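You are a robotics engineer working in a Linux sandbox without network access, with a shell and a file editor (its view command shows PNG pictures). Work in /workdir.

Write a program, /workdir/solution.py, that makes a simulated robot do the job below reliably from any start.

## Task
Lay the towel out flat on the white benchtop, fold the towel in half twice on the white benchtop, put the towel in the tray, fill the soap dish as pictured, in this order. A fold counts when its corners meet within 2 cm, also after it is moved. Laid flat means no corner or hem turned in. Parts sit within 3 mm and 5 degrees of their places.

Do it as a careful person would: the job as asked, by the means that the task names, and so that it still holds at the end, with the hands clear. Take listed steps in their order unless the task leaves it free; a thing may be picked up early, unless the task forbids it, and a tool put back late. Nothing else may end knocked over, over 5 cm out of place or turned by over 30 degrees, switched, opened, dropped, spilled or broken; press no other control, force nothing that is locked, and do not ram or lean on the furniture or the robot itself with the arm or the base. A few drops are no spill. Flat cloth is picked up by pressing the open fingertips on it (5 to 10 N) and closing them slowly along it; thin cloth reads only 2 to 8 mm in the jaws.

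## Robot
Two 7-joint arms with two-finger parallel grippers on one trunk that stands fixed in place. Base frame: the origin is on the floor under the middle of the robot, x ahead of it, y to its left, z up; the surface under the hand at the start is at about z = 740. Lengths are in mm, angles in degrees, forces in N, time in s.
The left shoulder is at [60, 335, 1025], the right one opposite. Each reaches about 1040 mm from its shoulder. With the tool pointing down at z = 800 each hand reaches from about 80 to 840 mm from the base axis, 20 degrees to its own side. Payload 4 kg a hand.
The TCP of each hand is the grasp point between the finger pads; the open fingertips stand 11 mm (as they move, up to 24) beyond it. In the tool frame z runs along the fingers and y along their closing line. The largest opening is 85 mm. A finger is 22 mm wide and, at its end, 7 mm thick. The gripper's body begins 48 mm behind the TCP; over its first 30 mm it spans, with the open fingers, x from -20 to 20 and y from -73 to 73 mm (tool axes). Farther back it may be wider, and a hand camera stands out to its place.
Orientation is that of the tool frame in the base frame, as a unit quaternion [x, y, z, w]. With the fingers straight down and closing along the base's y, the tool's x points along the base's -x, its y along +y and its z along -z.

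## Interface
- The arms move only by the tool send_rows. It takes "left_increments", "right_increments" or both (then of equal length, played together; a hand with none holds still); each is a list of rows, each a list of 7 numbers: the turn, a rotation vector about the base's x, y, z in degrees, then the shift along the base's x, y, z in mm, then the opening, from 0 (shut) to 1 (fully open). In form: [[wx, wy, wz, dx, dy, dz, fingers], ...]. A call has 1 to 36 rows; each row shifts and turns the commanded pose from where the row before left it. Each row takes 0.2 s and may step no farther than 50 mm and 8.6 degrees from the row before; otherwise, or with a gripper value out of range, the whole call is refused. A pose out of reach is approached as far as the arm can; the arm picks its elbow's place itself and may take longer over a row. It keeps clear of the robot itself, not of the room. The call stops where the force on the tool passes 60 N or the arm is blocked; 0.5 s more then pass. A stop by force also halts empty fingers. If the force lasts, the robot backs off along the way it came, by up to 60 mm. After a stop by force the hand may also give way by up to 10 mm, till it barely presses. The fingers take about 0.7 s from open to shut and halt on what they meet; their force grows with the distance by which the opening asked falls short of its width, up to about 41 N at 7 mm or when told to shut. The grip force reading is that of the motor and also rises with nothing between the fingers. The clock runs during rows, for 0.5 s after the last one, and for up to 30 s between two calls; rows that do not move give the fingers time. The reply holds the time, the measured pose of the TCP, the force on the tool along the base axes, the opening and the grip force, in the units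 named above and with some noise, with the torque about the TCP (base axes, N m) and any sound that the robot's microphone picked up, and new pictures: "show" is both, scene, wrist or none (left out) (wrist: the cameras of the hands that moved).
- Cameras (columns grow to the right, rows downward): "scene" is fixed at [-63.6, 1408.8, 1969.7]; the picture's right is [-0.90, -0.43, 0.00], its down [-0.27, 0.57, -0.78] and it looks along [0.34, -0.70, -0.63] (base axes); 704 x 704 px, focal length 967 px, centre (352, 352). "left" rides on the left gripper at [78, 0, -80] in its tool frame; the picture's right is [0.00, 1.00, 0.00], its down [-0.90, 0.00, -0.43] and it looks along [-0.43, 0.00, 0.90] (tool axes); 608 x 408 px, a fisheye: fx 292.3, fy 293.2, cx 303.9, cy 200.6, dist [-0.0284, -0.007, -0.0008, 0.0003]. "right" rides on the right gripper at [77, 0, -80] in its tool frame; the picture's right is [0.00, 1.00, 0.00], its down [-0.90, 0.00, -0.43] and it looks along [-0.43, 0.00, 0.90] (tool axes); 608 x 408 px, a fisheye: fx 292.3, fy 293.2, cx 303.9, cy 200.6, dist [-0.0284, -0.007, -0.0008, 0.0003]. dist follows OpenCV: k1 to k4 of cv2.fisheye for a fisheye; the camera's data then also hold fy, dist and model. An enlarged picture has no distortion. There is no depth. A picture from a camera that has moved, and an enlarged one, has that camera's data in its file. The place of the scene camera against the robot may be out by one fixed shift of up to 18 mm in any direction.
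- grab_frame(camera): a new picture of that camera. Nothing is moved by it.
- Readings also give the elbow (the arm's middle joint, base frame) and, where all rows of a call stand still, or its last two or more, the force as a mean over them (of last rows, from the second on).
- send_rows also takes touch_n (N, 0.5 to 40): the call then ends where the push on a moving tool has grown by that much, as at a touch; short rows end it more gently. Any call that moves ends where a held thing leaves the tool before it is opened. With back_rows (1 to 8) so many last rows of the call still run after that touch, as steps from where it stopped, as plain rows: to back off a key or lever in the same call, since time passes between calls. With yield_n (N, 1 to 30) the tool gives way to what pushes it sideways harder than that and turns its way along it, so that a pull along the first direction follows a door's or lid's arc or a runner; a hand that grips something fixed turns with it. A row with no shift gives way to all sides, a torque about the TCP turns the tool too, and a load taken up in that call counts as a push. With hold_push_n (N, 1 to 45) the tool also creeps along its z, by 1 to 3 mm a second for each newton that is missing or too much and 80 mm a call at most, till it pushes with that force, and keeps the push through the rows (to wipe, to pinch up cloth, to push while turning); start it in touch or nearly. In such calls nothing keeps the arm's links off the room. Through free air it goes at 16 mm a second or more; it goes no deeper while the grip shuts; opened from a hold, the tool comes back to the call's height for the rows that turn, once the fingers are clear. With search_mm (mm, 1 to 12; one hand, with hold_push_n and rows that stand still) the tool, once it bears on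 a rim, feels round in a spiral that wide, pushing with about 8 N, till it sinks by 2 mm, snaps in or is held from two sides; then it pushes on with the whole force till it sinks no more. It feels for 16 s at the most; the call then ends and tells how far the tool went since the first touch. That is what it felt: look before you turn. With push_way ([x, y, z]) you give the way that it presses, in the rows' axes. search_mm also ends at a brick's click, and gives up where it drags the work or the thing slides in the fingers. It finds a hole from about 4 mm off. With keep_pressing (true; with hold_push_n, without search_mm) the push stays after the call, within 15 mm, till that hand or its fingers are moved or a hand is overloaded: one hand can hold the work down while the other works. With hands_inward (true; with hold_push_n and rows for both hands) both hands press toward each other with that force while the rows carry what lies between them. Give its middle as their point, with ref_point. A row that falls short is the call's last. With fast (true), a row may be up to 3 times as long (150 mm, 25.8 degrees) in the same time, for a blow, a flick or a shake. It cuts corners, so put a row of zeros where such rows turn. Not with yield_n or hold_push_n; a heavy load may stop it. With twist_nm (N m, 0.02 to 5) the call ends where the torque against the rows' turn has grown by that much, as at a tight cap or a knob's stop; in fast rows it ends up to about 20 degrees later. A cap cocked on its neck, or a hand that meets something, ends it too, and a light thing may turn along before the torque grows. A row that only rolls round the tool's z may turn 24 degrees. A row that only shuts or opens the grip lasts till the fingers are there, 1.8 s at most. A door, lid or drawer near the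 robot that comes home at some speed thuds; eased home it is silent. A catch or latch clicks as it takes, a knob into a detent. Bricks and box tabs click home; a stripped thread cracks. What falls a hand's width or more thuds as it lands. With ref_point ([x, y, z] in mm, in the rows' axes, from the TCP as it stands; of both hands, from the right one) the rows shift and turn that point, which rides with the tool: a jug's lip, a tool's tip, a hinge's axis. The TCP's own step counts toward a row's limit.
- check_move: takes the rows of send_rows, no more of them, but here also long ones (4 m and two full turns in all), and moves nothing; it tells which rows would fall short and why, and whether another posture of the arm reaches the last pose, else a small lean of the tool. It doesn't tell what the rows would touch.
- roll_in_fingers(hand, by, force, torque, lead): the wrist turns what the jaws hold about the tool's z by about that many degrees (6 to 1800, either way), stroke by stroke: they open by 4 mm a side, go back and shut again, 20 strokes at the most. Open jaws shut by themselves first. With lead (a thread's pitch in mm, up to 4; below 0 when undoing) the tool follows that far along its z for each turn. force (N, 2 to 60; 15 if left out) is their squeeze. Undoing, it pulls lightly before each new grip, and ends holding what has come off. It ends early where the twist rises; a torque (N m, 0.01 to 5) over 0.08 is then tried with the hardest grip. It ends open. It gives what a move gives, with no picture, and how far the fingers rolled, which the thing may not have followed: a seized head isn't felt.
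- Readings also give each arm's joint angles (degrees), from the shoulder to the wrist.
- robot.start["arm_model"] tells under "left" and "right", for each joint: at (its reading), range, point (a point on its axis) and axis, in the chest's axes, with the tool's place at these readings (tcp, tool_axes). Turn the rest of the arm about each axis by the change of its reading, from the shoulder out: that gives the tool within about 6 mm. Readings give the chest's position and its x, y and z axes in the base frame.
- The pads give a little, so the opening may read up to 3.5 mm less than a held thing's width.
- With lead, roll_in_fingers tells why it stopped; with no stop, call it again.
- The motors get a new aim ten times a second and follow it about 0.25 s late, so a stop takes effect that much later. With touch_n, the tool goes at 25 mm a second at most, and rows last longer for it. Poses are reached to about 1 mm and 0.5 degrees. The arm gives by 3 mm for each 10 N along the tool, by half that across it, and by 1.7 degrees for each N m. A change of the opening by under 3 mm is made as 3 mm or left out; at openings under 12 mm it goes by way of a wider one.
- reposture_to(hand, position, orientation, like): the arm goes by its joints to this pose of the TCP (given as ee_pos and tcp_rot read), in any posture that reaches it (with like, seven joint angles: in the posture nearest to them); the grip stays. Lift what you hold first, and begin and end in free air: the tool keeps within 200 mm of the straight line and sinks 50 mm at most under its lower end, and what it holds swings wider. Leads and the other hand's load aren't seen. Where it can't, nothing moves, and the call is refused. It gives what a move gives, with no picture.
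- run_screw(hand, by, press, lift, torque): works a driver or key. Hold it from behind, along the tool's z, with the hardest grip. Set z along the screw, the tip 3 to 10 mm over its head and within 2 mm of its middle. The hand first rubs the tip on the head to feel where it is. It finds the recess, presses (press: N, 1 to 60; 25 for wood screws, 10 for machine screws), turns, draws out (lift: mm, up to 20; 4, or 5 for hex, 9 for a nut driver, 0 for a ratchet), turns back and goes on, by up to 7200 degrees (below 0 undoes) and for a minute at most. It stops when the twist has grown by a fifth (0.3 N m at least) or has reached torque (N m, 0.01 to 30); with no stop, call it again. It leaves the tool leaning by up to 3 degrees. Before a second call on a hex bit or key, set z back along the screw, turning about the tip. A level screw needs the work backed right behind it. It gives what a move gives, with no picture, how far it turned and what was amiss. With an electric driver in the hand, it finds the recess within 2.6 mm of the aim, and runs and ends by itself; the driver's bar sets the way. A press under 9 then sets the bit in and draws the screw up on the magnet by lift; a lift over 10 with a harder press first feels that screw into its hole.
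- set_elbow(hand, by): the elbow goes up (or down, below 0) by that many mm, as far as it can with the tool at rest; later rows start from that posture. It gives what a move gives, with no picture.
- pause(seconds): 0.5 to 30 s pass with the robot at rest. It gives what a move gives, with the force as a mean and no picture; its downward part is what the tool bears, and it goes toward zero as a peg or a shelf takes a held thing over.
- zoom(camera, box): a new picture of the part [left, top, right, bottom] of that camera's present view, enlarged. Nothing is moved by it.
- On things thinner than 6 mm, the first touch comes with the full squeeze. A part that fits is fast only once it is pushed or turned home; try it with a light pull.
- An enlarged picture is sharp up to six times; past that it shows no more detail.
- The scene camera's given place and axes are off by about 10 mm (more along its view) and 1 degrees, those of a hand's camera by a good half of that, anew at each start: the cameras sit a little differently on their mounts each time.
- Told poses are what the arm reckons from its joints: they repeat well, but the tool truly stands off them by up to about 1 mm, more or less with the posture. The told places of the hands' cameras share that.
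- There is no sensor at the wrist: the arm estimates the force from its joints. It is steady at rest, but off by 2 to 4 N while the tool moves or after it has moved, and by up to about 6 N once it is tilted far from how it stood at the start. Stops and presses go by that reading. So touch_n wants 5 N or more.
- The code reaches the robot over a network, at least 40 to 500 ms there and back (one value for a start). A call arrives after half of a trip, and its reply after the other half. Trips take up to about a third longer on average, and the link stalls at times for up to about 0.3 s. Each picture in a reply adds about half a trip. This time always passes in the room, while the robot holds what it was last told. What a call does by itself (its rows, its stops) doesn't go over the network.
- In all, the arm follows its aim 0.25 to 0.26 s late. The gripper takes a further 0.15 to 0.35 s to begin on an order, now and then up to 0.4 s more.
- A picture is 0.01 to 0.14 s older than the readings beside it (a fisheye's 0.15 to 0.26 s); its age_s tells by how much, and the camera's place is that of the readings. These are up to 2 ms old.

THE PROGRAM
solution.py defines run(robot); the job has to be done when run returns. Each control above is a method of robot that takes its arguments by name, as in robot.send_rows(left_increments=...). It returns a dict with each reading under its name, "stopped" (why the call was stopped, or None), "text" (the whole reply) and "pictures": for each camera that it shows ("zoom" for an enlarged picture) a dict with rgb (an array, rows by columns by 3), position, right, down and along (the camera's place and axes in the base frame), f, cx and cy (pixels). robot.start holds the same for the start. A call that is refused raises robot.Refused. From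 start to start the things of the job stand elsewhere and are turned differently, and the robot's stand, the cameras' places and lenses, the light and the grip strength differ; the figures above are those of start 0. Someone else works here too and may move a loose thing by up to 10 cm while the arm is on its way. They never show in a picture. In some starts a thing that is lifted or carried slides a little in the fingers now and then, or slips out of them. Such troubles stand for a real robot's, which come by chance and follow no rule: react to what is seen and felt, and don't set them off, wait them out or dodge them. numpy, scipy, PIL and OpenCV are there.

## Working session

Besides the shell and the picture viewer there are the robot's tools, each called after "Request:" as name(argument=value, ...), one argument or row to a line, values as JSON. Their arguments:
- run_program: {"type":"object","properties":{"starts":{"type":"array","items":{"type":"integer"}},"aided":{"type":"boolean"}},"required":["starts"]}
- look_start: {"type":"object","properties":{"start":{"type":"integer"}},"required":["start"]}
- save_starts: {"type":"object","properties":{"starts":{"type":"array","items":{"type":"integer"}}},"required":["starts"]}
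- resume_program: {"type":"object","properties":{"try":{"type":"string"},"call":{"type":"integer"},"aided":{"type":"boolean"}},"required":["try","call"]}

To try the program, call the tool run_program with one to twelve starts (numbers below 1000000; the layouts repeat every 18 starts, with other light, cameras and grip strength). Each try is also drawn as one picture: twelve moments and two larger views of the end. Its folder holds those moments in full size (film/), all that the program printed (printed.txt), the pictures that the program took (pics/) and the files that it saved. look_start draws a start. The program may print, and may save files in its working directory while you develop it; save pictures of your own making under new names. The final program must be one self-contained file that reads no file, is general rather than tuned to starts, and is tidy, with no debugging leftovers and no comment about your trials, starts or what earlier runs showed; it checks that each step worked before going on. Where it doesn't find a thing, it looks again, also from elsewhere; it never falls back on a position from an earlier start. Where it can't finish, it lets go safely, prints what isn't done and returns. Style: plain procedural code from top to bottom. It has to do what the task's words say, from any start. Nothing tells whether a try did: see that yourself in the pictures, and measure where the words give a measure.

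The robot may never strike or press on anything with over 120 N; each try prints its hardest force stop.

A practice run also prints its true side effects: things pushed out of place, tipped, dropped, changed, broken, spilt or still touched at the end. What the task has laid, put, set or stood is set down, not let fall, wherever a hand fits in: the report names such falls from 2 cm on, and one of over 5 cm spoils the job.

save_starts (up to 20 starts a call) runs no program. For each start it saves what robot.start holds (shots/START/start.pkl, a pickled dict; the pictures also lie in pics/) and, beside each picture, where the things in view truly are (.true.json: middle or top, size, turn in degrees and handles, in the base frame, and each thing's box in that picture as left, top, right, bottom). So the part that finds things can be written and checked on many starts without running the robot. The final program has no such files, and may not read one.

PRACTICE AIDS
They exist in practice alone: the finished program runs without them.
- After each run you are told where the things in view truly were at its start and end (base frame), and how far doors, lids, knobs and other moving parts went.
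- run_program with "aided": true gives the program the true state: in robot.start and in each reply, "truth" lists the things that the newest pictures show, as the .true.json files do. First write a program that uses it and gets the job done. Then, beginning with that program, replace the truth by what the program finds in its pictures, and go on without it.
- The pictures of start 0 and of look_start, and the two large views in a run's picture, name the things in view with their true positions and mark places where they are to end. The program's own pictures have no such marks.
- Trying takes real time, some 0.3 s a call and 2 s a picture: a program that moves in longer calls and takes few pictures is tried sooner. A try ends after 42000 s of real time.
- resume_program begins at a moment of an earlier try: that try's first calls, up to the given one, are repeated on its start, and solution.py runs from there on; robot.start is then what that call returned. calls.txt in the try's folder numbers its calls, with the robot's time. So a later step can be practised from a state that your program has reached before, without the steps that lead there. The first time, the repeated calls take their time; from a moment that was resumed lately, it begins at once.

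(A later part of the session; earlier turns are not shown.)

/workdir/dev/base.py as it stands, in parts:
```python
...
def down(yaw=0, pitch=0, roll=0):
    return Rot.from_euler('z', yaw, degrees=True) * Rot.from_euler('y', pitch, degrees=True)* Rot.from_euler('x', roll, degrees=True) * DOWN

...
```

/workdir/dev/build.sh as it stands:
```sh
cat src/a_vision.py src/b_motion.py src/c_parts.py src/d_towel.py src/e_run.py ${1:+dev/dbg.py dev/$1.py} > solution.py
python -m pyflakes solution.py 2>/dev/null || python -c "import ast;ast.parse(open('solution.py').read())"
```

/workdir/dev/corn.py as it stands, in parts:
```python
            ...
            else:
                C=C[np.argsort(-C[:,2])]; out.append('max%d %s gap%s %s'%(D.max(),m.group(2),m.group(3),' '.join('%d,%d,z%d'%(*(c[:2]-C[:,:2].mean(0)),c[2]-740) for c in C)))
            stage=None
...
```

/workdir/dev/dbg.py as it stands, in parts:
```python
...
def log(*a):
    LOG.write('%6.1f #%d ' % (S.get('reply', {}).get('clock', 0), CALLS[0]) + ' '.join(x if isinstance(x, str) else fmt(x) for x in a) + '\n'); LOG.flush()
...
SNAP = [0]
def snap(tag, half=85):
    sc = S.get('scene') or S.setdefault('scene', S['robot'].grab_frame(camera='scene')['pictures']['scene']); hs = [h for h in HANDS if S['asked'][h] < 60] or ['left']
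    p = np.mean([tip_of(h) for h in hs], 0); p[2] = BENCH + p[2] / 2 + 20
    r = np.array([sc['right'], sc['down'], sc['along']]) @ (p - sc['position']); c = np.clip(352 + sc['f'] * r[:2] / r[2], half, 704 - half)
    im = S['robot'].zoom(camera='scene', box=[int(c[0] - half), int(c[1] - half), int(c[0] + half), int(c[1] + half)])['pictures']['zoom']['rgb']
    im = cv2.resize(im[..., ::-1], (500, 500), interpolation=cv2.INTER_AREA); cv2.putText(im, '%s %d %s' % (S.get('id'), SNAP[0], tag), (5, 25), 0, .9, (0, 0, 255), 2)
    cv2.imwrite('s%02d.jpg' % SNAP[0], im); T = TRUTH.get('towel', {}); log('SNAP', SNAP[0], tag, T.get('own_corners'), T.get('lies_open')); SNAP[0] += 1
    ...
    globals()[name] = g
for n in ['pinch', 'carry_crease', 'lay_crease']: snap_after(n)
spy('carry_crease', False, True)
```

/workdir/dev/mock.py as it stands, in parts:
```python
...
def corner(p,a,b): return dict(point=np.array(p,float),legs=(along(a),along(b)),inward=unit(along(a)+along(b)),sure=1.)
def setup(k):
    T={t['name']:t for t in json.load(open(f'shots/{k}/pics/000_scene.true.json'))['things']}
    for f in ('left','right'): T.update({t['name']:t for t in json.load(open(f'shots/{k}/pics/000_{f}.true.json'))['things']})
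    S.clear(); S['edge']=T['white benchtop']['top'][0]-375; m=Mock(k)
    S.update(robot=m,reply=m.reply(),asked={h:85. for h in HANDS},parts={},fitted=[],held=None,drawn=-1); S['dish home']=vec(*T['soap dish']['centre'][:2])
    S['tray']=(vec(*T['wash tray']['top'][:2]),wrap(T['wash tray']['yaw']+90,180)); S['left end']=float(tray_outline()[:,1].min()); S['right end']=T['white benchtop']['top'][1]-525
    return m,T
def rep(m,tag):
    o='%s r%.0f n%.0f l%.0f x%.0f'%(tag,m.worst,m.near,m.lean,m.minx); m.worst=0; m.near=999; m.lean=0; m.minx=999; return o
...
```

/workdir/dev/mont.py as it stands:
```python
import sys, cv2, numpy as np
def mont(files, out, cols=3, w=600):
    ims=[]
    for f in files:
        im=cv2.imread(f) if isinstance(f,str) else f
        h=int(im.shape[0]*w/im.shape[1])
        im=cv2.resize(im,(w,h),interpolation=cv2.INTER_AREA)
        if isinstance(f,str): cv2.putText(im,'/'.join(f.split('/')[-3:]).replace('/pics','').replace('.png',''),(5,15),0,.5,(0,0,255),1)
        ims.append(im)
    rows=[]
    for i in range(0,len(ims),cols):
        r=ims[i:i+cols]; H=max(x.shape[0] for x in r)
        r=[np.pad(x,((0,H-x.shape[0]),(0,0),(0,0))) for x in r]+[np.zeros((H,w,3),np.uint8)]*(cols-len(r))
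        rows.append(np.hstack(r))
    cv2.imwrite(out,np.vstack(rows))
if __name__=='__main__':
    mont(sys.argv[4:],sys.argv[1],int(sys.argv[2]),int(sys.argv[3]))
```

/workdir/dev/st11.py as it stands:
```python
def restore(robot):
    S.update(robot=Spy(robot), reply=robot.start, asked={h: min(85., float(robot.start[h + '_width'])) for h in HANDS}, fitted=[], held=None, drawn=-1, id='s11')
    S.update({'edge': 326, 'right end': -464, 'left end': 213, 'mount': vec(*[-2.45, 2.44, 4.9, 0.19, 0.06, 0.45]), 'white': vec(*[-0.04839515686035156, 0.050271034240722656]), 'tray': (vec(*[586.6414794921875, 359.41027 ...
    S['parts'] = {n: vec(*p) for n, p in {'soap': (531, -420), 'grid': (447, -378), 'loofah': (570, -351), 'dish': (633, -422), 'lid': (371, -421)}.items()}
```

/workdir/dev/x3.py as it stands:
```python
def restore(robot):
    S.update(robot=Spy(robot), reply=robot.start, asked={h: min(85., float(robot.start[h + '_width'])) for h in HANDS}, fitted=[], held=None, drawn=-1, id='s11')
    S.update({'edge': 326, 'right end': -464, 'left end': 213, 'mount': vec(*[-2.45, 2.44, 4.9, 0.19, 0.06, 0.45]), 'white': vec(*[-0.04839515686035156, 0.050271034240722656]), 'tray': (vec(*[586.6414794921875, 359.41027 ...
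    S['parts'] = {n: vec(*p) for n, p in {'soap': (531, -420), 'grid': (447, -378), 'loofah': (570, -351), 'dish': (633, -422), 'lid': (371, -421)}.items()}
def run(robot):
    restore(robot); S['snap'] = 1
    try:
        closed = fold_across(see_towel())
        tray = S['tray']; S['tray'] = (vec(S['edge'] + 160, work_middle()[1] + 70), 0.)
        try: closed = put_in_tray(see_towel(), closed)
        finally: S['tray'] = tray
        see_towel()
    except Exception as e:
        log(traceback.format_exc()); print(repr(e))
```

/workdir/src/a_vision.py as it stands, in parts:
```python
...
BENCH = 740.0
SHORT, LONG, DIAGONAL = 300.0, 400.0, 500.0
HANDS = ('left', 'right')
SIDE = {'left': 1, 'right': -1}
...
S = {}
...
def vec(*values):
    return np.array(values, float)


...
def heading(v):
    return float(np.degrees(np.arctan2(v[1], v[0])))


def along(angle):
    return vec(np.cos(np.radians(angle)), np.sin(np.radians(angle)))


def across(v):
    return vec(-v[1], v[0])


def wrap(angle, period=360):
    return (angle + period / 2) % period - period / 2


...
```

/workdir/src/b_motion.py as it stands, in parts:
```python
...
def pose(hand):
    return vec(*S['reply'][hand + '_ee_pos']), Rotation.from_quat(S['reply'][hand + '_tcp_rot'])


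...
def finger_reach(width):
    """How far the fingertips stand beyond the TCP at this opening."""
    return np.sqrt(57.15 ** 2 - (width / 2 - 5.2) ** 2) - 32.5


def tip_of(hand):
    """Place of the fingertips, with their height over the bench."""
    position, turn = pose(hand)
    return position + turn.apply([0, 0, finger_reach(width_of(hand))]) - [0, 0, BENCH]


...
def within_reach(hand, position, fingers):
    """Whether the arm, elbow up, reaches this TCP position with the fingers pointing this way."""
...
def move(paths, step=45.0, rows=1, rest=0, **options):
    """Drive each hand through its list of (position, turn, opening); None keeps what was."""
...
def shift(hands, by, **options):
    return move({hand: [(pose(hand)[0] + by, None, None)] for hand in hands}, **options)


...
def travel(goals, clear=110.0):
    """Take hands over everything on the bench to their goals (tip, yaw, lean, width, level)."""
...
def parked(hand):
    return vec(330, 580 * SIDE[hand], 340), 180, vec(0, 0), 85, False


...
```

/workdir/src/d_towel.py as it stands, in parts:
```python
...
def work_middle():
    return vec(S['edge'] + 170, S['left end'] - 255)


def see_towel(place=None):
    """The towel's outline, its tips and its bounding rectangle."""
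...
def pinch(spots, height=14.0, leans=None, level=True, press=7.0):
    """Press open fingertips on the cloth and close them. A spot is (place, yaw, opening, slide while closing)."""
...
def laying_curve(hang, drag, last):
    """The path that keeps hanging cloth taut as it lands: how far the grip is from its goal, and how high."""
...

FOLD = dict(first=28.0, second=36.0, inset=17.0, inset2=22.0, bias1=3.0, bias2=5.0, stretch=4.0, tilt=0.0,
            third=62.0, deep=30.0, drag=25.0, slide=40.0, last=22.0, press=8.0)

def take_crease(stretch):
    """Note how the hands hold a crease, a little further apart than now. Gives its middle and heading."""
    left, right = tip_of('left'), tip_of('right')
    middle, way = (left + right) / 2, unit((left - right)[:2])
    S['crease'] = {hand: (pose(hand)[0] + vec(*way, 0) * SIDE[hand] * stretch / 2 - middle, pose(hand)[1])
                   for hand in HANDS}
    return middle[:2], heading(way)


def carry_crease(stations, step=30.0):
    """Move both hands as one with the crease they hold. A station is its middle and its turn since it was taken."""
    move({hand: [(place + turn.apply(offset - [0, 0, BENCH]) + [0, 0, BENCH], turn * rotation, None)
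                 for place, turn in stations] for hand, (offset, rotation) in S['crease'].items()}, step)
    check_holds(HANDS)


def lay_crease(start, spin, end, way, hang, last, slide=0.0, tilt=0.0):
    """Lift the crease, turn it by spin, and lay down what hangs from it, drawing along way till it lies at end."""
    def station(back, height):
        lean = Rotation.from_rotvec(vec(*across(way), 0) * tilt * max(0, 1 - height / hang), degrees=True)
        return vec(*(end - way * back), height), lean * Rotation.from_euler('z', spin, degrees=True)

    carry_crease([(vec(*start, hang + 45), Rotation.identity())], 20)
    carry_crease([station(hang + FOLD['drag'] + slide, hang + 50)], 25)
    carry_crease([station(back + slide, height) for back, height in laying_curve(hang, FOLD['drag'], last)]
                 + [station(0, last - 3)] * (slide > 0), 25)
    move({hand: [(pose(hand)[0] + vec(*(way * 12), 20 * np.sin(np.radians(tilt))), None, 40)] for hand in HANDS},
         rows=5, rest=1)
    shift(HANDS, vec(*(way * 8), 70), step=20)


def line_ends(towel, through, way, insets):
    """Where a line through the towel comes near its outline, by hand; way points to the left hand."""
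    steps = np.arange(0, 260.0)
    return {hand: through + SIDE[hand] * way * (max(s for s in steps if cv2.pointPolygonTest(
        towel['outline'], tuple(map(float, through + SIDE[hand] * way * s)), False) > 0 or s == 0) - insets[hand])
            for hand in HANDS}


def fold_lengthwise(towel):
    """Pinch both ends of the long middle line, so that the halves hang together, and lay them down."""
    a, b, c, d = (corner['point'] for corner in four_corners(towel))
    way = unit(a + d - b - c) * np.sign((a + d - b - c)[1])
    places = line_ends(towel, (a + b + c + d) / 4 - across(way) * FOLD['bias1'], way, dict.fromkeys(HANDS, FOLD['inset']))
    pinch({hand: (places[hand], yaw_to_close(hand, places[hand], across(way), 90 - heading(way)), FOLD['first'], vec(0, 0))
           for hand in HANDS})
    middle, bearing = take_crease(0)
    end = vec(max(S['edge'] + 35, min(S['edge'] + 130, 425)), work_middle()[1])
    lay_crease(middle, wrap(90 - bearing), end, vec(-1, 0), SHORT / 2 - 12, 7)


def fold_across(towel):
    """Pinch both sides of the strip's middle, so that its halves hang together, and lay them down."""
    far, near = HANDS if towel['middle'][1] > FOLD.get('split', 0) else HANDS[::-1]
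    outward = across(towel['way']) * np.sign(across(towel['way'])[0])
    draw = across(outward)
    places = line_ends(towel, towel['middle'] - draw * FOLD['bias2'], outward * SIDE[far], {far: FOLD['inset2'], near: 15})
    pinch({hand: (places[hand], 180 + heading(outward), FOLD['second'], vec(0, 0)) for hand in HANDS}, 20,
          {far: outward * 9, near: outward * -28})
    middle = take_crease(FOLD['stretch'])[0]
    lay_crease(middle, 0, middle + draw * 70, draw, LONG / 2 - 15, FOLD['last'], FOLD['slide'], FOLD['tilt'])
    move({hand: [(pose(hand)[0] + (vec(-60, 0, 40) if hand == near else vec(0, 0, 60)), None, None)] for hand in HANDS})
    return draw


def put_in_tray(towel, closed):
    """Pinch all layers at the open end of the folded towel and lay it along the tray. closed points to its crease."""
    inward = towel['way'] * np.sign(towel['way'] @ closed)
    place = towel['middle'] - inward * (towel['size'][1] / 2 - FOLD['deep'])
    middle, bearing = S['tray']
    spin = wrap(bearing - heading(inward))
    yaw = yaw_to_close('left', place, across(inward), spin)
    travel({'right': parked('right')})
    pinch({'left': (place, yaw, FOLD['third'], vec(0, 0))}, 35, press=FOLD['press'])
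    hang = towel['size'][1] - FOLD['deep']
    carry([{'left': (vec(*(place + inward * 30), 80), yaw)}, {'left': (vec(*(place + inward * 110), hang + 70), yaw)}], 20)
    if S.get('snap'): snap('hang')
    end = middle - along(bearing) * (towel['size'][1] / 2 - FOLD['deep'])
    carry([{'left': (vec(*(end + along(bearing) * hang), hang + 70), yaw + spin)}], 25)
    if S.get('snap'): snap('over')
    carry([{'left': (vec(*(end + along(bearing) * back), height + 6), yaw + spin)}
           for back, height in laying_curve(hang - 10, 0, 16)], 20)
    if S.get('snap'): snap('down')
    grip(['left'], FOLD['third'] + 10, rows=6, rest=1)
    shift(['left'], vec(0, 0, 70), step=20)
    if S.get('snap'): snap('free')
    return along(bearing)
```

```bash
cd /workdir; R=$(ls -d runs/* | tail -1); cut -c1-300 $R/log.txt; cd $R; python ../../dev/mont.py ../../view/m.png 5 380 s[0-9]*.jpg v0[12].jpg
```

```text
 332.5 #2 VIEW 0 size (161,400) gap 13.6 true ((557,-240,743),(553,154,743),(560,152,746),(560,-241,749)) 0.50 (((413,-238),0.75),((560,-244),0.90),((562,156),0.73),((414,151),0.86))
 354.7 #7 pinch ({left:((438,-48.7),180,36.0,(0.00,0.00)) right:((552,-49.0),180,36.0,(0.00,0.00))},20,{right:(9.0,-0.02) left:(-28.0,0.07)}) -> None L(440,-49.6,8.2) w6.0 F(1,2,7) R(551,-47.5,9.1) w7.6 F(-3,0,7)
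 354.7 #8 SNAP 0 pinch ((564,-233,743),(559,138,743),(566,136,746),(566,-233,749)) 0.47
 359.2 #10 SNAP 1 carry_crease ((570,-56.0,777),(554,-28.0,778),(556,-23.0,784),(578,-60.0,789)) 0.10
 359.2 #10 carry_crease  -> None L(438,-48.2,226) w3.6 F(4,1,-1) R(552,-47.9,228) w7.6 F(-5,1,-2)
 362.3 #12 SNAP 2 carry_crease ((570,-235,785),(553,-215,786),(555,-210,791),(577,-239,796)) 0.08
 362.3 #12 carry_crease  -> None L(438,-228,235) w3.6 F(4,0,0) R(552,-228,236) w7.6 F(-5,0,0)
 367.5 #14 SNAP 3 carry_crease ((572,-163,743),(539,-156,743),(559,-116,743),(578,-160,747)) 0.27
 367.5 #14 carry_crease  -> None L(439,17.0,20.7) w3.6 F(5,0,2) R(552,22.1,19.0) w7.6 F(-7,-1,1)
 372.0 #17 SNAP 4 lay_crease ((570,-165,743),(537,-157,743),(558,-117,743),(575,-162,747)) 0.28
 381.4 #21 VIEW 1 size (171,215) gap 21.5 true ((570,-165,743),(537,-157,743),(558,-117,743),(575,-162,747)) 0.28 (((425,-165),0.84),((577,-165),0.85),((580,45.5),0.87),((429,35.2),0.15))
 399.7 #25 pinch ({left:((493,-138),88.3,62.0,(0.00,0.00))},35) -> None L(496,-140,10.1) w13.6 F(2,0,8) R(330,-578,341) w85.2 F(0,2,0)
 399.7 #26 SNAP 5 pinch ((551,-163,743),(519,-157,742),(535,-124,743),(555,-160,748)) 0.24
 404.3 #27 carry  -> False L(495,-24.9,248) w12.8 F(1,1,-2) R(330,-578,341) w85.2 F(-1,2,0)
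 404.3 #28 SNAP 6 hang ((508,-43.0,930),(496,-39.0,954),(503,-9.0,940),(525,-36.0,938)) 0.13
 408.0 #29 carry  -> False L(593,27.4,257) w11.6 F(0,0,0) R(330,-578,340) w85.2 F(-1,1,1)
 408.0 #30 SNAP 7 over ((586,24.0,934),(584,29.0,961),(609,24.0,950),(592,3.0,944)) 0.12
 413.5 #31 carry  -> False L(410,27.4,24.2) w11.2 F(2,0,4) R(330,-579,341) w85.2 F(-1,0,1)
 413.5 #32 SNAP 8 down ((412,25.0,741),(409,44.0,745),(439,35.0,743),(400,-28.0,743)) 0.22
 419.9 #35 SNAP 9 free ((413,26.0,742),(409,43.0,750),(439,37.0,747),(387,-36.0,743)) 0.25
 431.1 #38 VIEW 2 size (161,223) gap 37.1 true ((413,26.0,742),(409,43.0,750),(439,37.0,747),(387,-36.0,743)) 0.25 (((389,-36.5),0.62),((572,-53.9),0.70),((594,105),0.60),((381,88.2),0.21))
```

View /workdir/view/m.png

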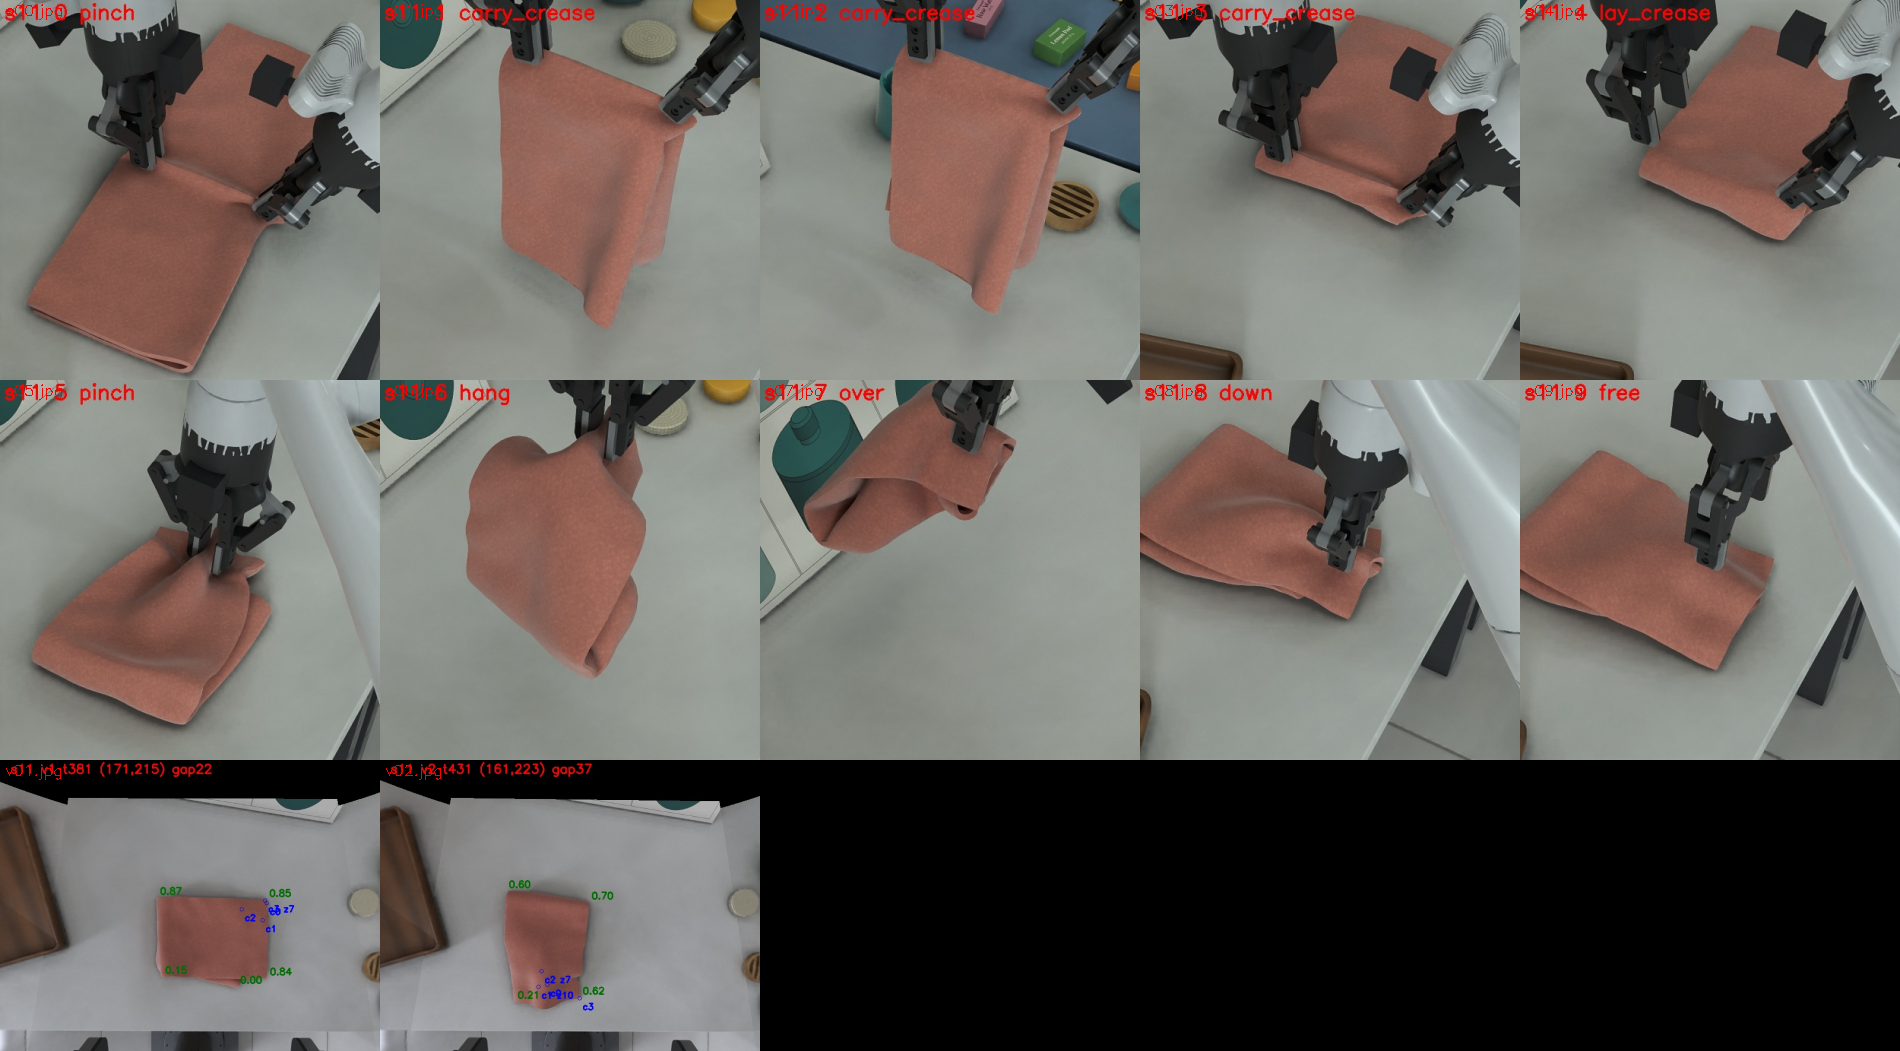

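```bash
cd /workdir && python - <<'E'
s=open('src/d_towel.py').read()
i=s.index("FOLD = dict(")
j=s.index("def take_crease")
s=s[:i]+'''FOLD = dict(first=28.0, second=44.0, inset=17.0, inset2=22.0, bias1=3.0, bias2=2.0, stretch=3.0, tilt=55.0,
            third=50.0, outer=18.0, drag=25.0, last=20.0, press=8.0, inset3=26.0)


'''+s[j:]
i=s.index("def lay_crease"); j=s.index("def line_ends")
s=s[:i]+'''def lay_crease(start, spin, end, way, hang, last, tilt=0.0, drag=25.0):
    """Lift the crease, turn it by spin, and lay down what hangs from it, drawing along way till it lies at end.

    The wrists lead by tilt as the cloth lands, so that its layers bend less and do not shift on each other.
    """
    def station(back, height):
        lean = Rotation.from_rotvec(vec(*across(way), 0) * tilt * min(1, back / hang), degrees=True)
        return vec(*(end - way * back), height), lean * Rotation.from_euler('z', spin, degrees=True)

    carry_crease([(vec(*start, hang + 45), Rotation.identity())], 20)
    if abs(spin) > 30:
        carry_crease([(vec(*start, hang + 60), Rotation.from_euler('z', spin, degrees=True))])
    carry_crease([station(hang + drag, hang + 60)], 25)
    carry_crease([station(back, height) for back, height in laying_curve(hang, drag, last)], 20)


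def let_go_of_crease(way):
    move({hand: [(pose(hand)[0] + vec(*(way * 12), 0), None, 44)] for hand in HANDS}, rows=5, rest=1)
    shift(HANDS, vec(*(way * 8), 70), step=20)


'''+s[j:]
s=s.replace("""    lay_crease(middle, wrap(90 - bearing), end, vec(-1, 0), SHORT / 2 - 12, 7)
""","""    lay_crease(middle, wrap(90 - bearing), end, vec(-1, 0), SHORT / 2 - 12, 7, drag=40)
    let_go_of_crease(vec(-1, 0))
""")
i=s.index("def fold_across")
s=s[:i]+'''def fold_across(towel):
    """Pinch both sides of the strip's middle, so that its halves hang together, and lay them down."""
    outward = across(towel['way']) * np.sign(across(towel['way'])[0])
    draw = -across(outward)
    places = line_ends(towel, towel['middle'] - draw * FOLD['bias2'], -outward, {'right': FOLD['inset2'], 'left': FOLD['inset2']})
    pinch({hand: (places[hand], 180 + heading(outward), FOLD['second'], vec(0, 0)) for hand in HANDS}, 20,
          {'right': outward * 9, 'left': outward * -28})
    middle = take_crease(FOLD['stretch'])[0]
    lay_crease(middle, 0, middle + draw * 70, draw, LONG / 2 - 15, FOLD['last'], FOLD['tilt'], FOLD['drag'])
    let_go_of_crease(draw)
    move({hand: [(pose(hand)[0] + (vec(-60, 0, 40) if hand == 'left' else vec(0, 0, 60)), None, None)] for hand in HANDS})


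def put_in_tray(towel):
    """Pinch all layers at the open end of the folded towel and lay it along the tray."""
    inward = -towel['way'] * np.sign(towel['way'][1])
    outward, width = across(inward), FOLD['third']
    edge = line_ends(towel, towel['middle'], inward, dict.fromkeys(HANDS, 0))['right']
    places = line_ends(towel, edge + inward * (FOLD['outer'] + width / 2), outward, dict.fromkeys(HANDS, FOLD['inset3']))
    middle, bearing = S['tray']
    pinch({hand: (places[hand], 180 + heading(outward), width, inward * (width / 2 - 8)) for hand in HANDS}, 30,
          {'left': outward * 9, 'right': outward * -28}, press=FOLD['press'])
    start = take_crease(FOLD['stretch'])[0]
    hang = towel['size'][1] - FOLD['outer'] - width / 2 - 15
    way = -along(bearing)
    end = middle + way * (towel['size'][1] / 2 - FOLD['outer'] - width + 8)
    carry_crease([(vec(*(start + inward * 30), 80), Rotation.identity())], 20)
    lay_crease(start + inward * 100, wrap(bearing - heading(inward)), end, way, hang + 6, 50, 0, 15)
    shift(HANDS, vec(0, 0, -34), step=6)
    if S.get('snap'): snap('down')
    move({hand: [(pose(hand)[0] + vec(*way, 0) * (width / 2 - 8), None, width + 4)] for hand in HANDS}, rows=7, rest=1)
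    if S.get('snap'): snap('open')
    shift(HANDS, vec(0, 0, 70), step=20)
    if S.get('snap'): snap('free')
    shift(['left'], vec(0, 120, 30))
'''
open('src/d_towel.py','w').write(s)
E
cat > dev/x3b.py <<'E'
def run(robot):
    restore(robot); S['snap'] = 1
    try:
        fold_across(see_towel())
        tray = S['tray']; S['tray'] = (vec(S['edge'] + 160, work_middle()[1] + 70), 0.)
        try: put_in_tray(see_towel())
        finally: S['tray'] = tray
        see_towel()
    except Exception as e:
        log(traceback.format_exc()); print(repr(e))
E
sed -i "s/for n in \['pinch', 'carry_crease', 'lay_crease'\]: snap_after(n)/for n in ['pinch', 'carry_crease', 'let_go_of_crease']: snap_after(n)/" dev/dbg.py
cat > dev/last.sh <<'E'
R=${1:-$(ls -d runs/* | tail -1)}; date; python - $R <<'P'
import sys,re,numpy as np
for l in open(sys.argv[1]+'/log.txt'):
    l=l.rstrip()
    m=re.search(r'(SNAP \d+ \w+|VIEW \d+ size \S+ gap \S+) (?:true )?(\(\(.*?\)\))',l)
    if m:
        C=np.array(eval(m.group(2))); D=np.linalg.norm(C[:,None,:2]-C[None,:,:2],axis=2)
        print(l[:6],m.group(1),'max%d'%D.max(),C[:,:2].mean(0).astype(int),' '.join('%d,%d,z%d'%(*(c[:2]-C[:,:2].mean(0)),c[2]-740) for c in C))
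    elif '> ' in l and '->' not in l: pass
    else: print(re.sub(r' F\(.*?\)','',re.sub(r'\(\{left.*-> None','',l))[:230])
P
cd $R; python ../../dev/mont.py ../../view/m.png ${2:-5} ${3:-330} s[0-9]*.jpg v0[1-9].jpg
E
cat dev/st11.py dev/x3b.py > dev/x3.py; sh dev/build.sh x3
```

```text
(no output)
```

Request:
resume_program(
  try="013_start11",
  call=140,
  aided=true,
)

```text
start 11: the program ran to its end; ended at 436 s after 51 calls; force stops 0; side effects: none; picture: runs/016_start11/film.png
truly, at the start (base frame, mm): towel middle [555.0, 72.0, 761.0], its own corners [[643.0, 117.0, 743.0], [581.0, -25.0, 743.0], [592.0, -16.0, 764.0], [519.0, 190.0, 743.0]], 28% lying open; white benchtop top [700.0, 60.0, 740.0], turned -90.0 degrees; wash tray top [580.0, 362.0, 746.0], turned -74.0 degrees; soap dish middle [647.0, -149.0, 765.0], turned -49.0 degrees; drain grid middle [446.0, -382.0, 746.0], turned 83.0 degrees; loofah pad middle [646.0, -265.0, 745.0], turned -111.0 degrees; round soap middle [506.0, -307.0, 748.0], turned 96.0 degrees; dish lid middle [531.0, -204.0, 754.0], turned -37.0 degrees; tray middle [580.0, 362.0, 754.0], turned -74.0 degrees
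truly, at the end (base frame, mm): towel middle [498.0, -1.0, 756.0], its own corners [[403.0, 33.0, 743.0], [398.0, 76.0, 743.0], [427.0, 94.0, 743.0], [525.0, -76.0, 743.0]], 26% lying open; white benchtop top [700.0, 60.0, 740.0], turned -90.0 degrees; wash tray top [580.0, 362.0, 746.0], turned -74.0 degrees; soap dish middle [635.0, -422.0, 765.0], turned -50.0 degrees; drain grid middle [446.0, -382.0, 746.0], turned 83.0 degrees; loofah pad middle [571.0, -350.0, 745.0], turned -110.0 degrees; round soap middle [532.0, -422.0, 748.0], turned 96.0 degrees; dish lid middle [372.0, -422.0, 754.0], turned -37.0 degrees
```

```bash
cd /workdir && sh dev/last.sh
```

```text
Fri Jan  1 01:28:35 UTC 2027
 332.5 VIEW 0 size (160,400) gap 13.9 max395 [557 -43] 0,-196,z3 -4,197,z3 2,195,z6 2,-197,z9
 354.1 #7 pinch  L(449,-43.8,9.5) w8.0 R(552,-40.4,6.9) w8.4
 354.1 SNAP 0 pinch max363 [565 -41] 0,-180,z3 -5,181,z3 2,179,z6 3,-181,z9
 358.7 SNAP 1 carry_crease max28 [562 -39] -5,-11,z38 -2,10,z39 5,14,z48 3,-13,z47
 358.7 #10 carry_crease  -> None L(447,-42.8,228) w8.0 R(551,-41.4,226) w8.0
 361.6 SNAP 2 carry_crease max31 [568 107] 0,-10,z57 -10,5,z60 5,17,z80 4,-13,z62
 361.6 #12 carry_crease  -> None L(449,96.6,245) w7.2 R(553,100,245) w7.2
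 367.1 SNAP 3 carry_crease max26 [566  63] -1,0,z7 -8,11,z9 5,1,z10 3,-12,z3
 367.1 #14 carry_crease  -> None L(448,-113,22.6) w6.4 R(554,-110,20.1) w6.4
 372.4 SNAP 4 let_go_of_crease max26 [566  63] -1,1,z6 -7,11,z9 5,0,z10 3,-12,z3
 381.8 VIEW 1 size (157,213) gap 12.7 max26 [566  63] -1,1,z6 -7,11,z9 5,0,z10 3,-12,z3
 397.0 #26 pinch  L(553,17.4,12.2) w6.8 R(453,21.6,16.2) w11.2
 397.0 SNAP 5 pinch max36 [565  38] -2,2,z3 -7,15,z8 9,-16,z8 0,-2,z2
 399.3 SNAP 6 carry_crease max64 [550  22] -7,4,z42 -9,5,z48 23,-33,z69 -7,22,z4
 399.3 #29 carry_crease  -> None L(552,-13.7,73.9) w6.0 R(449,-13.6,77.0) w11.2
 402.3 SNAP 7 carry_crease max188 [516 -48] 31,2,z168 28,5,z178 59,-33,z200 -119,26,z67
 402.3 #31 carry_crease  -> None L(555,-82.8,205) w6.0 R(450,-78.3,209) w11.2
 406.7 SNAP 8 carry_crease max196 [460 -77] -13,8,z145 2,37,z181 40,68,z213 -28,-115,z87
 406.7 #33 carry_crease  -> None L(502,-29.4,219) w4.8 R(499,-131,223) w10.0
 409.7 SNAP 9 carry_crease max198 [578  31] -9,14,z143 0,35,z176 37,68,z214 -27,-119,z87
 409.7 #35 carry_crease  -> None L(618,80.0,220) w4.8 R(614,-23.1,223) w10.0
 414.9 SNAP 10 carry_crease max192 [441  30] -36,2,z3 -39,33,z3 -2,69,z42 77,-105,z3
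 414.9 #37 carry_crease  -> None L(441,79.7,47.5) w4.8 R(439,-23.3,53.1) w10.0
 417.5 SNAP 11 down max191 [440  32] -36,0,z3 -41,41,z3 0,66,z9 78,-107,z3
 420.7 SNAP 12 open max196 [438  30] -35,1,z3 -40,43,z3 -12,62,z3 87,-106,z3
 423.7 SNAP 13 free max198 [438  31] -35,1,z3 -40,44,z3 -11,62,z3 86,-107,z3
 434.3 VIEW 2 size (167,204) gap 25.9 max198 [438  31] -35,1,z3 -40,44,z3 -11,62,z3 86,-107,z3
```

View /workdir/view/m.png

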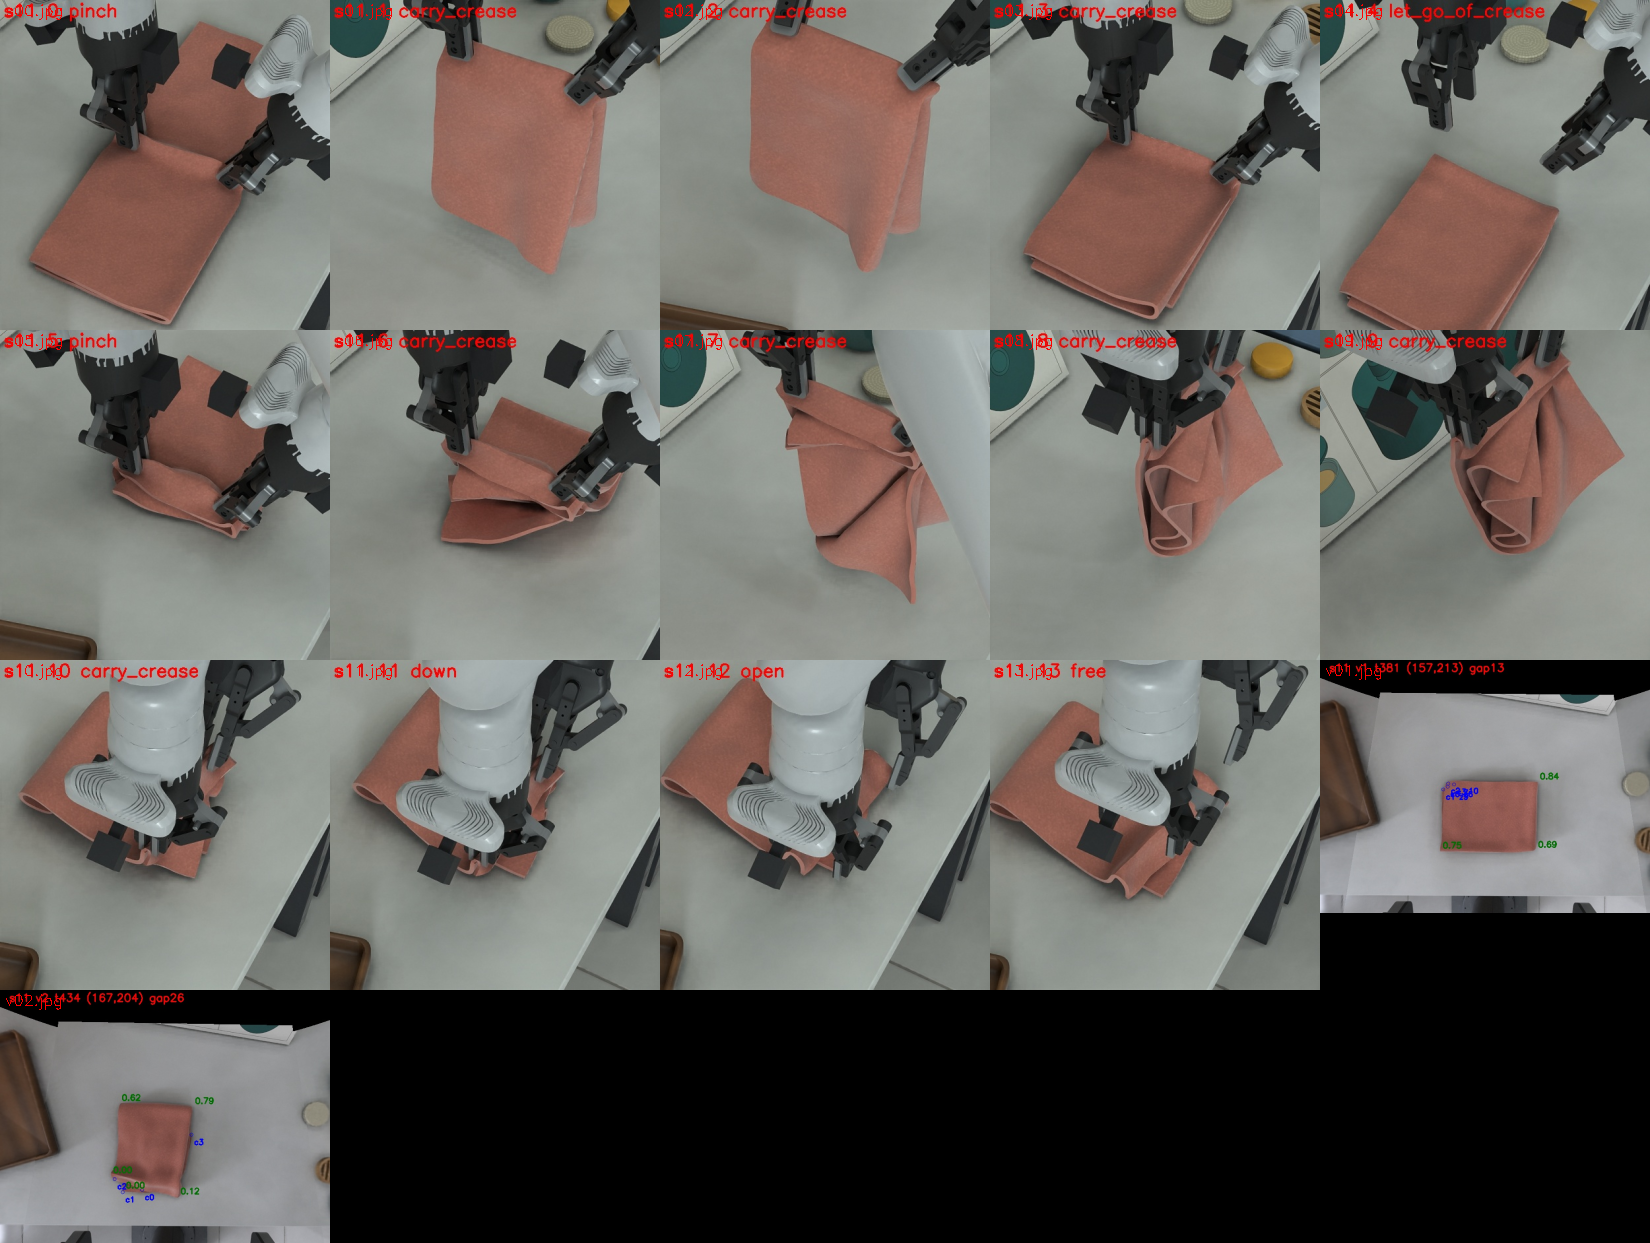

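```bash
cd /workdir && cat > dev/t3.py <<'E'
exec(open('dev/mock.py').read().split("if __name__")[0])
for k in range(18):
    m,T=setup(k); mid,b=S['tray']; u=along(b); v=across(u)
    out=[]
    for lean in (18,28,38):
        need=[]
        for back,h in ((200,240),(100,80),(0,25)):
            tip=vec(*(mid-u*92+u*back-v*62),BENCH+h)
            t=next((t for t in range(0,90,2) if within_reach('right',tip,Rotation.from_rotvec(vec(*v,0)*-t,degrees=True).apply(vec(*(v*np.sin(np.radians(lean))),-np.cos(np.radians(lean)))))),-1)
            need.append(t)
        out.append(need)
    print(k,'edge %.0f left %.0f tray'%(S['edge'],S['left end']),mid,round(b),out)
E
python dev/t3.py
```

```text
0 edge 375 left 201 tray [683. 357.] 22 [[78, 40, 18], [84, 40, 16], [-1, 42, 16]]
1 edge 425 left 95 tray [644. 234.] -12 [[30, 0, 0], [20, 0, 0], [10, 0, 0]]
2 edge 325 left 118 tray [537. 276.] 23 [[32, 6, 0], [30, 2, 0], [30, 0, 0]]
3 edge 375 left 98 tray [676. 229.] 8 [[42, 16, 0], [38, 12, 0], [38, 8, 0]]
4 edge 275 left 186 tray [570. 315.] -7 [[32, 2, 0], [20, 0, 0], [10, 0, 0]]
5 edge 225 left 129 tray [413. 274.] -15 [[0, 0, 0], [0, 0, 0], [0, 0, 0]]
6 edge 375 left 167 tray [618. 335.] -31 [[-1, -1, -1], [22, 0, 0], [0, 0, 0]]
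7 edge 375 left 259 tray [700. 394.] 10 [[-1, 50, 26], [-1, 44, 20], [-1, 42, 14]]
8 edge 375 left 201 tray [628. 330.] -7 [[48, 18, 0], [36, 6, 0], [26, 0, 0]]
9 edge 375 left 292 tray [634. 455.] -27 [[-1, -1, -1], [-1, -1, -1], [-1, -1, -1]]
10 edge 325 left 207 tray [538. 322.] -1 [[28, 0, 0], [20, 0, 0], [10, 0, 0]]
11 edge 325 left 215 tray [580. 362.] 16 [[50, 22, 2], [46, 18, 0], [44, 14, 0]]
12 edge 325 left 91 tray [616. 239.] -17 [[22, 0, 0], [8, 0, 0], [0, 0, 0]]
13 edge 325 left 89 tray [541. 256.] -30 [[0, 0, 0], [0, 0, 0], [0, 0, 0]]
14 edge 275 left 153 tray [566. 275.] 4 [[28, 0, 0], [22, 0, 0], [16, 0, 0]]
15 edge 325 left 299 tray [516. 447.] 17 [[58, 30, 8], [52, 22, 0], [50, 18, 0]]
16 edge 225 left 206 tray [441. 365.] 24 [[32, 6, 0], [28, 0, 0], [26, 0, 0]]
17 edge 325 left 96 tray [556. 227.] -8 [[12, 0, 0], [2, 0, 0], [0, 0, 0]]
```

```bash
cd /workdir && python - <<'E'
s=open('src/d_towel.py').read()
s=s.replace("bias2=2.0,","bias2=6.5,").replace("third=50.0, outer=18.0,","third=42.0, under=6.0, scoop=45.0,").replace("inset3=26.0","inset3=22.0")
s=s.replace("draw = -across(outward)","draw = across(outward)").replace("lay_crease(middle, 0, middle + draw * 70, draw,","lay_crease(middle, 0, vec(middle[0], S['left end'] - 270), draw,")
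i=s.index("def put_in_tray")
s=s[:i]+'''def put_in_tray(towel):
    """Take the folded towel by its last crease, from above and below, and lay it along the tray."""
    way = towel['way'] * np.sign(towel['way'][1])
    outward, width, scoop = -across(way), FOLD['third'], FOLD['scoop']
    edge = line_ends(towel, towel['middle'], way, dict.fromkeys(HANDS, 0))['left']
    places = line_ends(towel, edge - way * 20, outward, dict.fromkeys(HANDS, FOLD['inset3']))
    tilt = Rotation.from_rotvec(vec(*across(way), 0) * scoop, degrees=True)
    down = tilt.apply(vec(*way, 0))
    goals = {}
    for hand, lean in (('left', 9), ('right', -28)):
        turn = (tilt * Rotation.from_rotvec(vec(*way, 0) * lean, degrees=True)
                * Rotation.from_euler('yz', [180, 180 + heading(outward)], degrees=True))
        axes = turn.as_matrix()
        lower = vec(*(places[hand] + way * (20 - FOLD['under'])), BENCH + 7 * abs(axes[2, 1]) + 11 * abs(axes[2, 0]))
        goals[hand] = lower - down * width / 2 - axes[:, 2] * finger_reach(width), turn
    travel({hand: (vec(*(places[hand] + way * 60 + outward * SIDE[hand] * 60), 100), 180 + heading(outward),
                   outward * (9 if hand == 'left' else -28), width, True) for hand in HANDS})
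    move({hand: [(position + vec(*way * 18, 50), turn, width), (position + vec(*way * 18, 10), turn, width)]
          for hand, (position, turn) in goals.items()}, 25)
    for hand in HANDS:
        shift([hand], vec(0, 0, -16), step=3, touch_n=6)
    log('touch', {hand: pose(hand)[0] - goals[hand][0] for hand in HANDS})
    move({hand: [(pose(hand)[0] + vec(*way * -18, 1.0), None, None)] for hand in HANDS}, 6)
    if S.get('snap'): snap('under', 60)
    move({hand: [(pose(hand)[0] + down * (width / 2 - 4) + [0, 0, 2.5], None, 0)] for hand in HANDS}, rows=7, rest=2)
    log('gripped', hands())
    if S.get('snap'): snap('grip', 60)
    start = take_crease(FOLD['stretch'], tilt)[0]
    middle, bearing = S['tray']
    hang = towel['size'][1] - 25
    carry_crease([(vec(*(start - way * 30), 80), tilt)], 20)
    lay_crease(start - way * 100, wrap(bearing - heading(-way)), middle - along(bearing) * 92, -along(bearing), hang + 6, 24, FOLD['tilt'], 15)
    let_go_of_crease(-along(bearing))
    shift(['left'], vec(0, 120, 30))
'''
s=s.replace('''def take_crease(stretch):''','''def take_crease(stretch, tilt=Rotation.identity()):''')
s=s.replace('''    S['crease'] = {hand: (pose(hand)[0] + vec(*way, 0) * SIDE[hand] * stretch / 2 - middle, pose(hand)[1])
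                   for hand in HANDS}''','''    S['crease'] = {hand: (tilt.inv().apply(pose(hand)[0] + vec(*way, 0) * SIDE[hand] * stretch / 2 - middle - [0, 0, BENCH]),
                          tilt.inv() * pose(hand)[1]) for hand in HANDS}''').replace("turn.apply(offset - [0, 0, BENCH])","turn.apply(offset)")
open('src/d_towel.py','w').write(s)
E
cat dev/st11.py dev/x3b.py > dev/x3.py; sh dev/build.sh x3
python - <<'E'
import os; os.chdir('/workdir')
exec(open('dev/mock.py').read().split("if __name__")[0])
def log(*a): print(*a)
def hands(): return ''
m,T=setup(11); travel({h:parked(h) for h in HANDS})
def rect(c,a,b,w):
    u=along(w); P=[c+u*i*b/2+across(u)*j*a/2 for i,j in ((1,1),(1,-1),(-1,-1),(-1,1))]
    return dict(middle=c,way=u,size=vec(a,b),corners=[corner(p,0,90) for p in P],outline=np.float32(P))
mv=move
def move(*a,**k):
    r=mv(*a,**k); print([(tip_of(h).round(),pose(h)[1].apply([0,0,-310]).round(),round(S['asked'][h])) for h in HANDS]); return r
put_in_tray(rect(vec(490,-150),155,205,91)); print(rep(m,''))
E
```

```text
[(array([603.,  -6., 102.]), array([ 48.,   1., 306.]), 42), (array([373., -10., 105.]), array([-146.,   -3.,  274.]), 42)]
[(array([543., -50.,  31.]), array([ 45., 217., 217.]), 42), (array([433., -52.,  33.]), array([-149.,  191.,  194.]), 42)]
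[(array([543., -50.,  15.]), array([ 45., 217., 217.]), 42), (array([433., -52.,  33.]), array([-149.,  191.,  194.]), 42)]
[(array([543., -50.,  15.]), array([ 45., 217., 217.]), 42), (array([433., -52.,  17.]), array([-149.,  191.,  194.]), 42)]
touch {'left': array([-0.31414332, 17.99725851, -6.        ]), 'right': array([-0.31414332, 17.99725851, -6.        ])}
[(array([544., -68.,  16.]), array([ 45., 217., 217.]), 42), (array([434., -70.,  18.]), array([-149.,  191.,  194.]), 42)]
[(array([543., -57.,   5.]), array([ 45., 217., 217.]), 0), (array([434., -59.,   8.]), array([-149.,  191.,  194.]), 0)]
gripped 
[(array([545., -87.,  79.]), array([ 45., 217., 217.]), 0), (array([433., -89.,  81.]), array([-149.,  191.,  194.]), 0)]
[(array([ 546., -156.,  230.]), array([ 48.,   1., 306.]), 0), (array([ 435., -160.,  232.]), array([-146.,   -3.,  274.]), 0)]
[(array([ 474., -105.,  245.]), array([-13.,  47., 306.]), 0), (array([ 507., -212.,  247.]), array([  40., -140.,  274.]), 0)]
[(array([670., 446., 245.]), array([-254.,  -23.,  176.]), 0), (array([700., 338., 247.]), array([-175., -202.,  157.]), 0)]
[(array([475., 390.,  23.]), array([-13.,  47., 306.]), 0), (array([508., 283.,  25.]), array([  40., -140.,  274.]), 0)]
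[(array([464., 387.,  25.]), array([-13.,  47., 306.]), 44), (array([497., 279.,  27.]), array([  40., -140.,  274.]), 44)]
[(array([456., 385.,  95.]), array([-13.,  47., 306.]), 44), (array([489., 277.,  97.]), array([  40., -140.,  274.]), 44)]
[(array([456., 505., 125.]), array([-13.,  47., 306.]), 44), (array([489., 277.,  97.]), array([  40., -140.,  274.]), 44)]
 r779 n78 l60 x217
```

```bash
cd /workdir && python - <<'E'
s=open('src/d_towel.py').read()
i=s.index("def lay_crease"); j=s.index("def let_go_of_crease")
s=s[:i]+'''def lay_crease(spin, end, way, hang, last, tilt=0.0, drag=25.0):
    """Turn the lifted crease by spin and lay down what hangs from it, drawing along way till it lies at end.

    The wrists lead by tilt as the cloth lands, so that its layers bend less and do not shift on each other.
    """
    def station(back, height):
        lean = Rotation.from_rotvec(vec(*across(way), 0) * tilt * min(1, back / hang), degrees=True)
        return vec(*(end - way * back), height), lean * Rotation.from_euler('z', spin, degrees=True)

    carry_crease([station(hang + drag, hang + 60)], 25)
    carry_crease([station(back, height) for back, height in laying_curve(hang, drag, last)], 20)


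'''+s[j:]
s=s.replace("    lay_crease(middle, wrap(90 - bearing),","    carry_crease([(vec(*middle, SHORT / 2 + 35), Rotation.identity())], 20)\n    lay_crease(wrap(90 - bearing),")
s=s.replace("    lay_crease(middle, 0, vec(middle[0]","    carry_crease([(vec(*middle, LONG / 2 + 30), Rotation.identity())], 20)\n    lay_crease(0, vec(middle[0]")
s=s.replace("""    carry_crease([(vec(*(start - way * 30), 80), tilt)], 20)
    lay_crease(start - way * 100, wrap(""","""    carry_crease([(vec(*(start - way * 20), 80), tilt), (vec(*(start - way * 70), hang + 70), tilt)], 20)
    lay_crease(wrap(""")
open('src/d_towel.py','w').write(s)
E
cat dev/st11.py dev/x3b.py > dev/x3.py; sh dev/build.sh x3
```

```text
(no output)
```

Request:
resume_program(
  try="013_start11",
  call=140,
  aided=true,
)

```text
start 11: the program ran to its end; ended at 431 s after 46 calls; force stops 0; side effects: none; picture: runs/017_start11/film.png
truly, at the start (base frame, mm): towel middle [555.0, 72.0, 761.0], its own corners [[643.0, 117.0, 743.0], [581.0, -25.0, 743.0], [592.0, -16.0, 764.0], [519.0, 190.0, 743.0]], 28% lying open; white benchtop top [700.0, 60.0, 740.0], turned -90.0 degrees; wash tray top [580.0, 362.0, 746.0], turned -74.0 degrees; soap dish middle [647.0, -149.0, 765.0], turned -49.0 degrees; drain grid middle [446.0, -382.0, 746.0], turned 83.0 degrees; loofah pad middle [646.0, -265.0, 745.0], turned -111.0 degrees; round soap middle [506.0, -307.0, 748.0], turned 96.0 degrees; dish lid middle [531.0, -204.0, 754.0], turned -37.0 degrees; tray middle [580.0, 362.0, 754.0], turned -74.0 degrees
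truly, at the end (base frame, mm): towel middle [462.0, 27.0, 753.0], its own corners [[557.0, 53.0, 777.0], [566.0, 118.0, 743.0], [551.0, 120.0, 743.0], [537.0, 80.0, 764.0]], 30% lying open; white benchtop top [700.0, 60.0, 740.0], turned -90.0 degrees; wash tray top [580.0, 362.0, 746.0], turned -74.0 degrees; soap dish middle [635.0, -422.0, 765.0], turned -50.0 degrees; drain grid middle [446.0, -382.0, 746.0], turned 83.0 degrees; loofah pad middle [571.0, -350.0, 745.0], turned -110.0 degrees; round soap middle [532.0, -422.0, 748.0], turned 96.0 degrees; dish lid middle [372.0, -422.0, 754.0], turned -37.0 degrees
```

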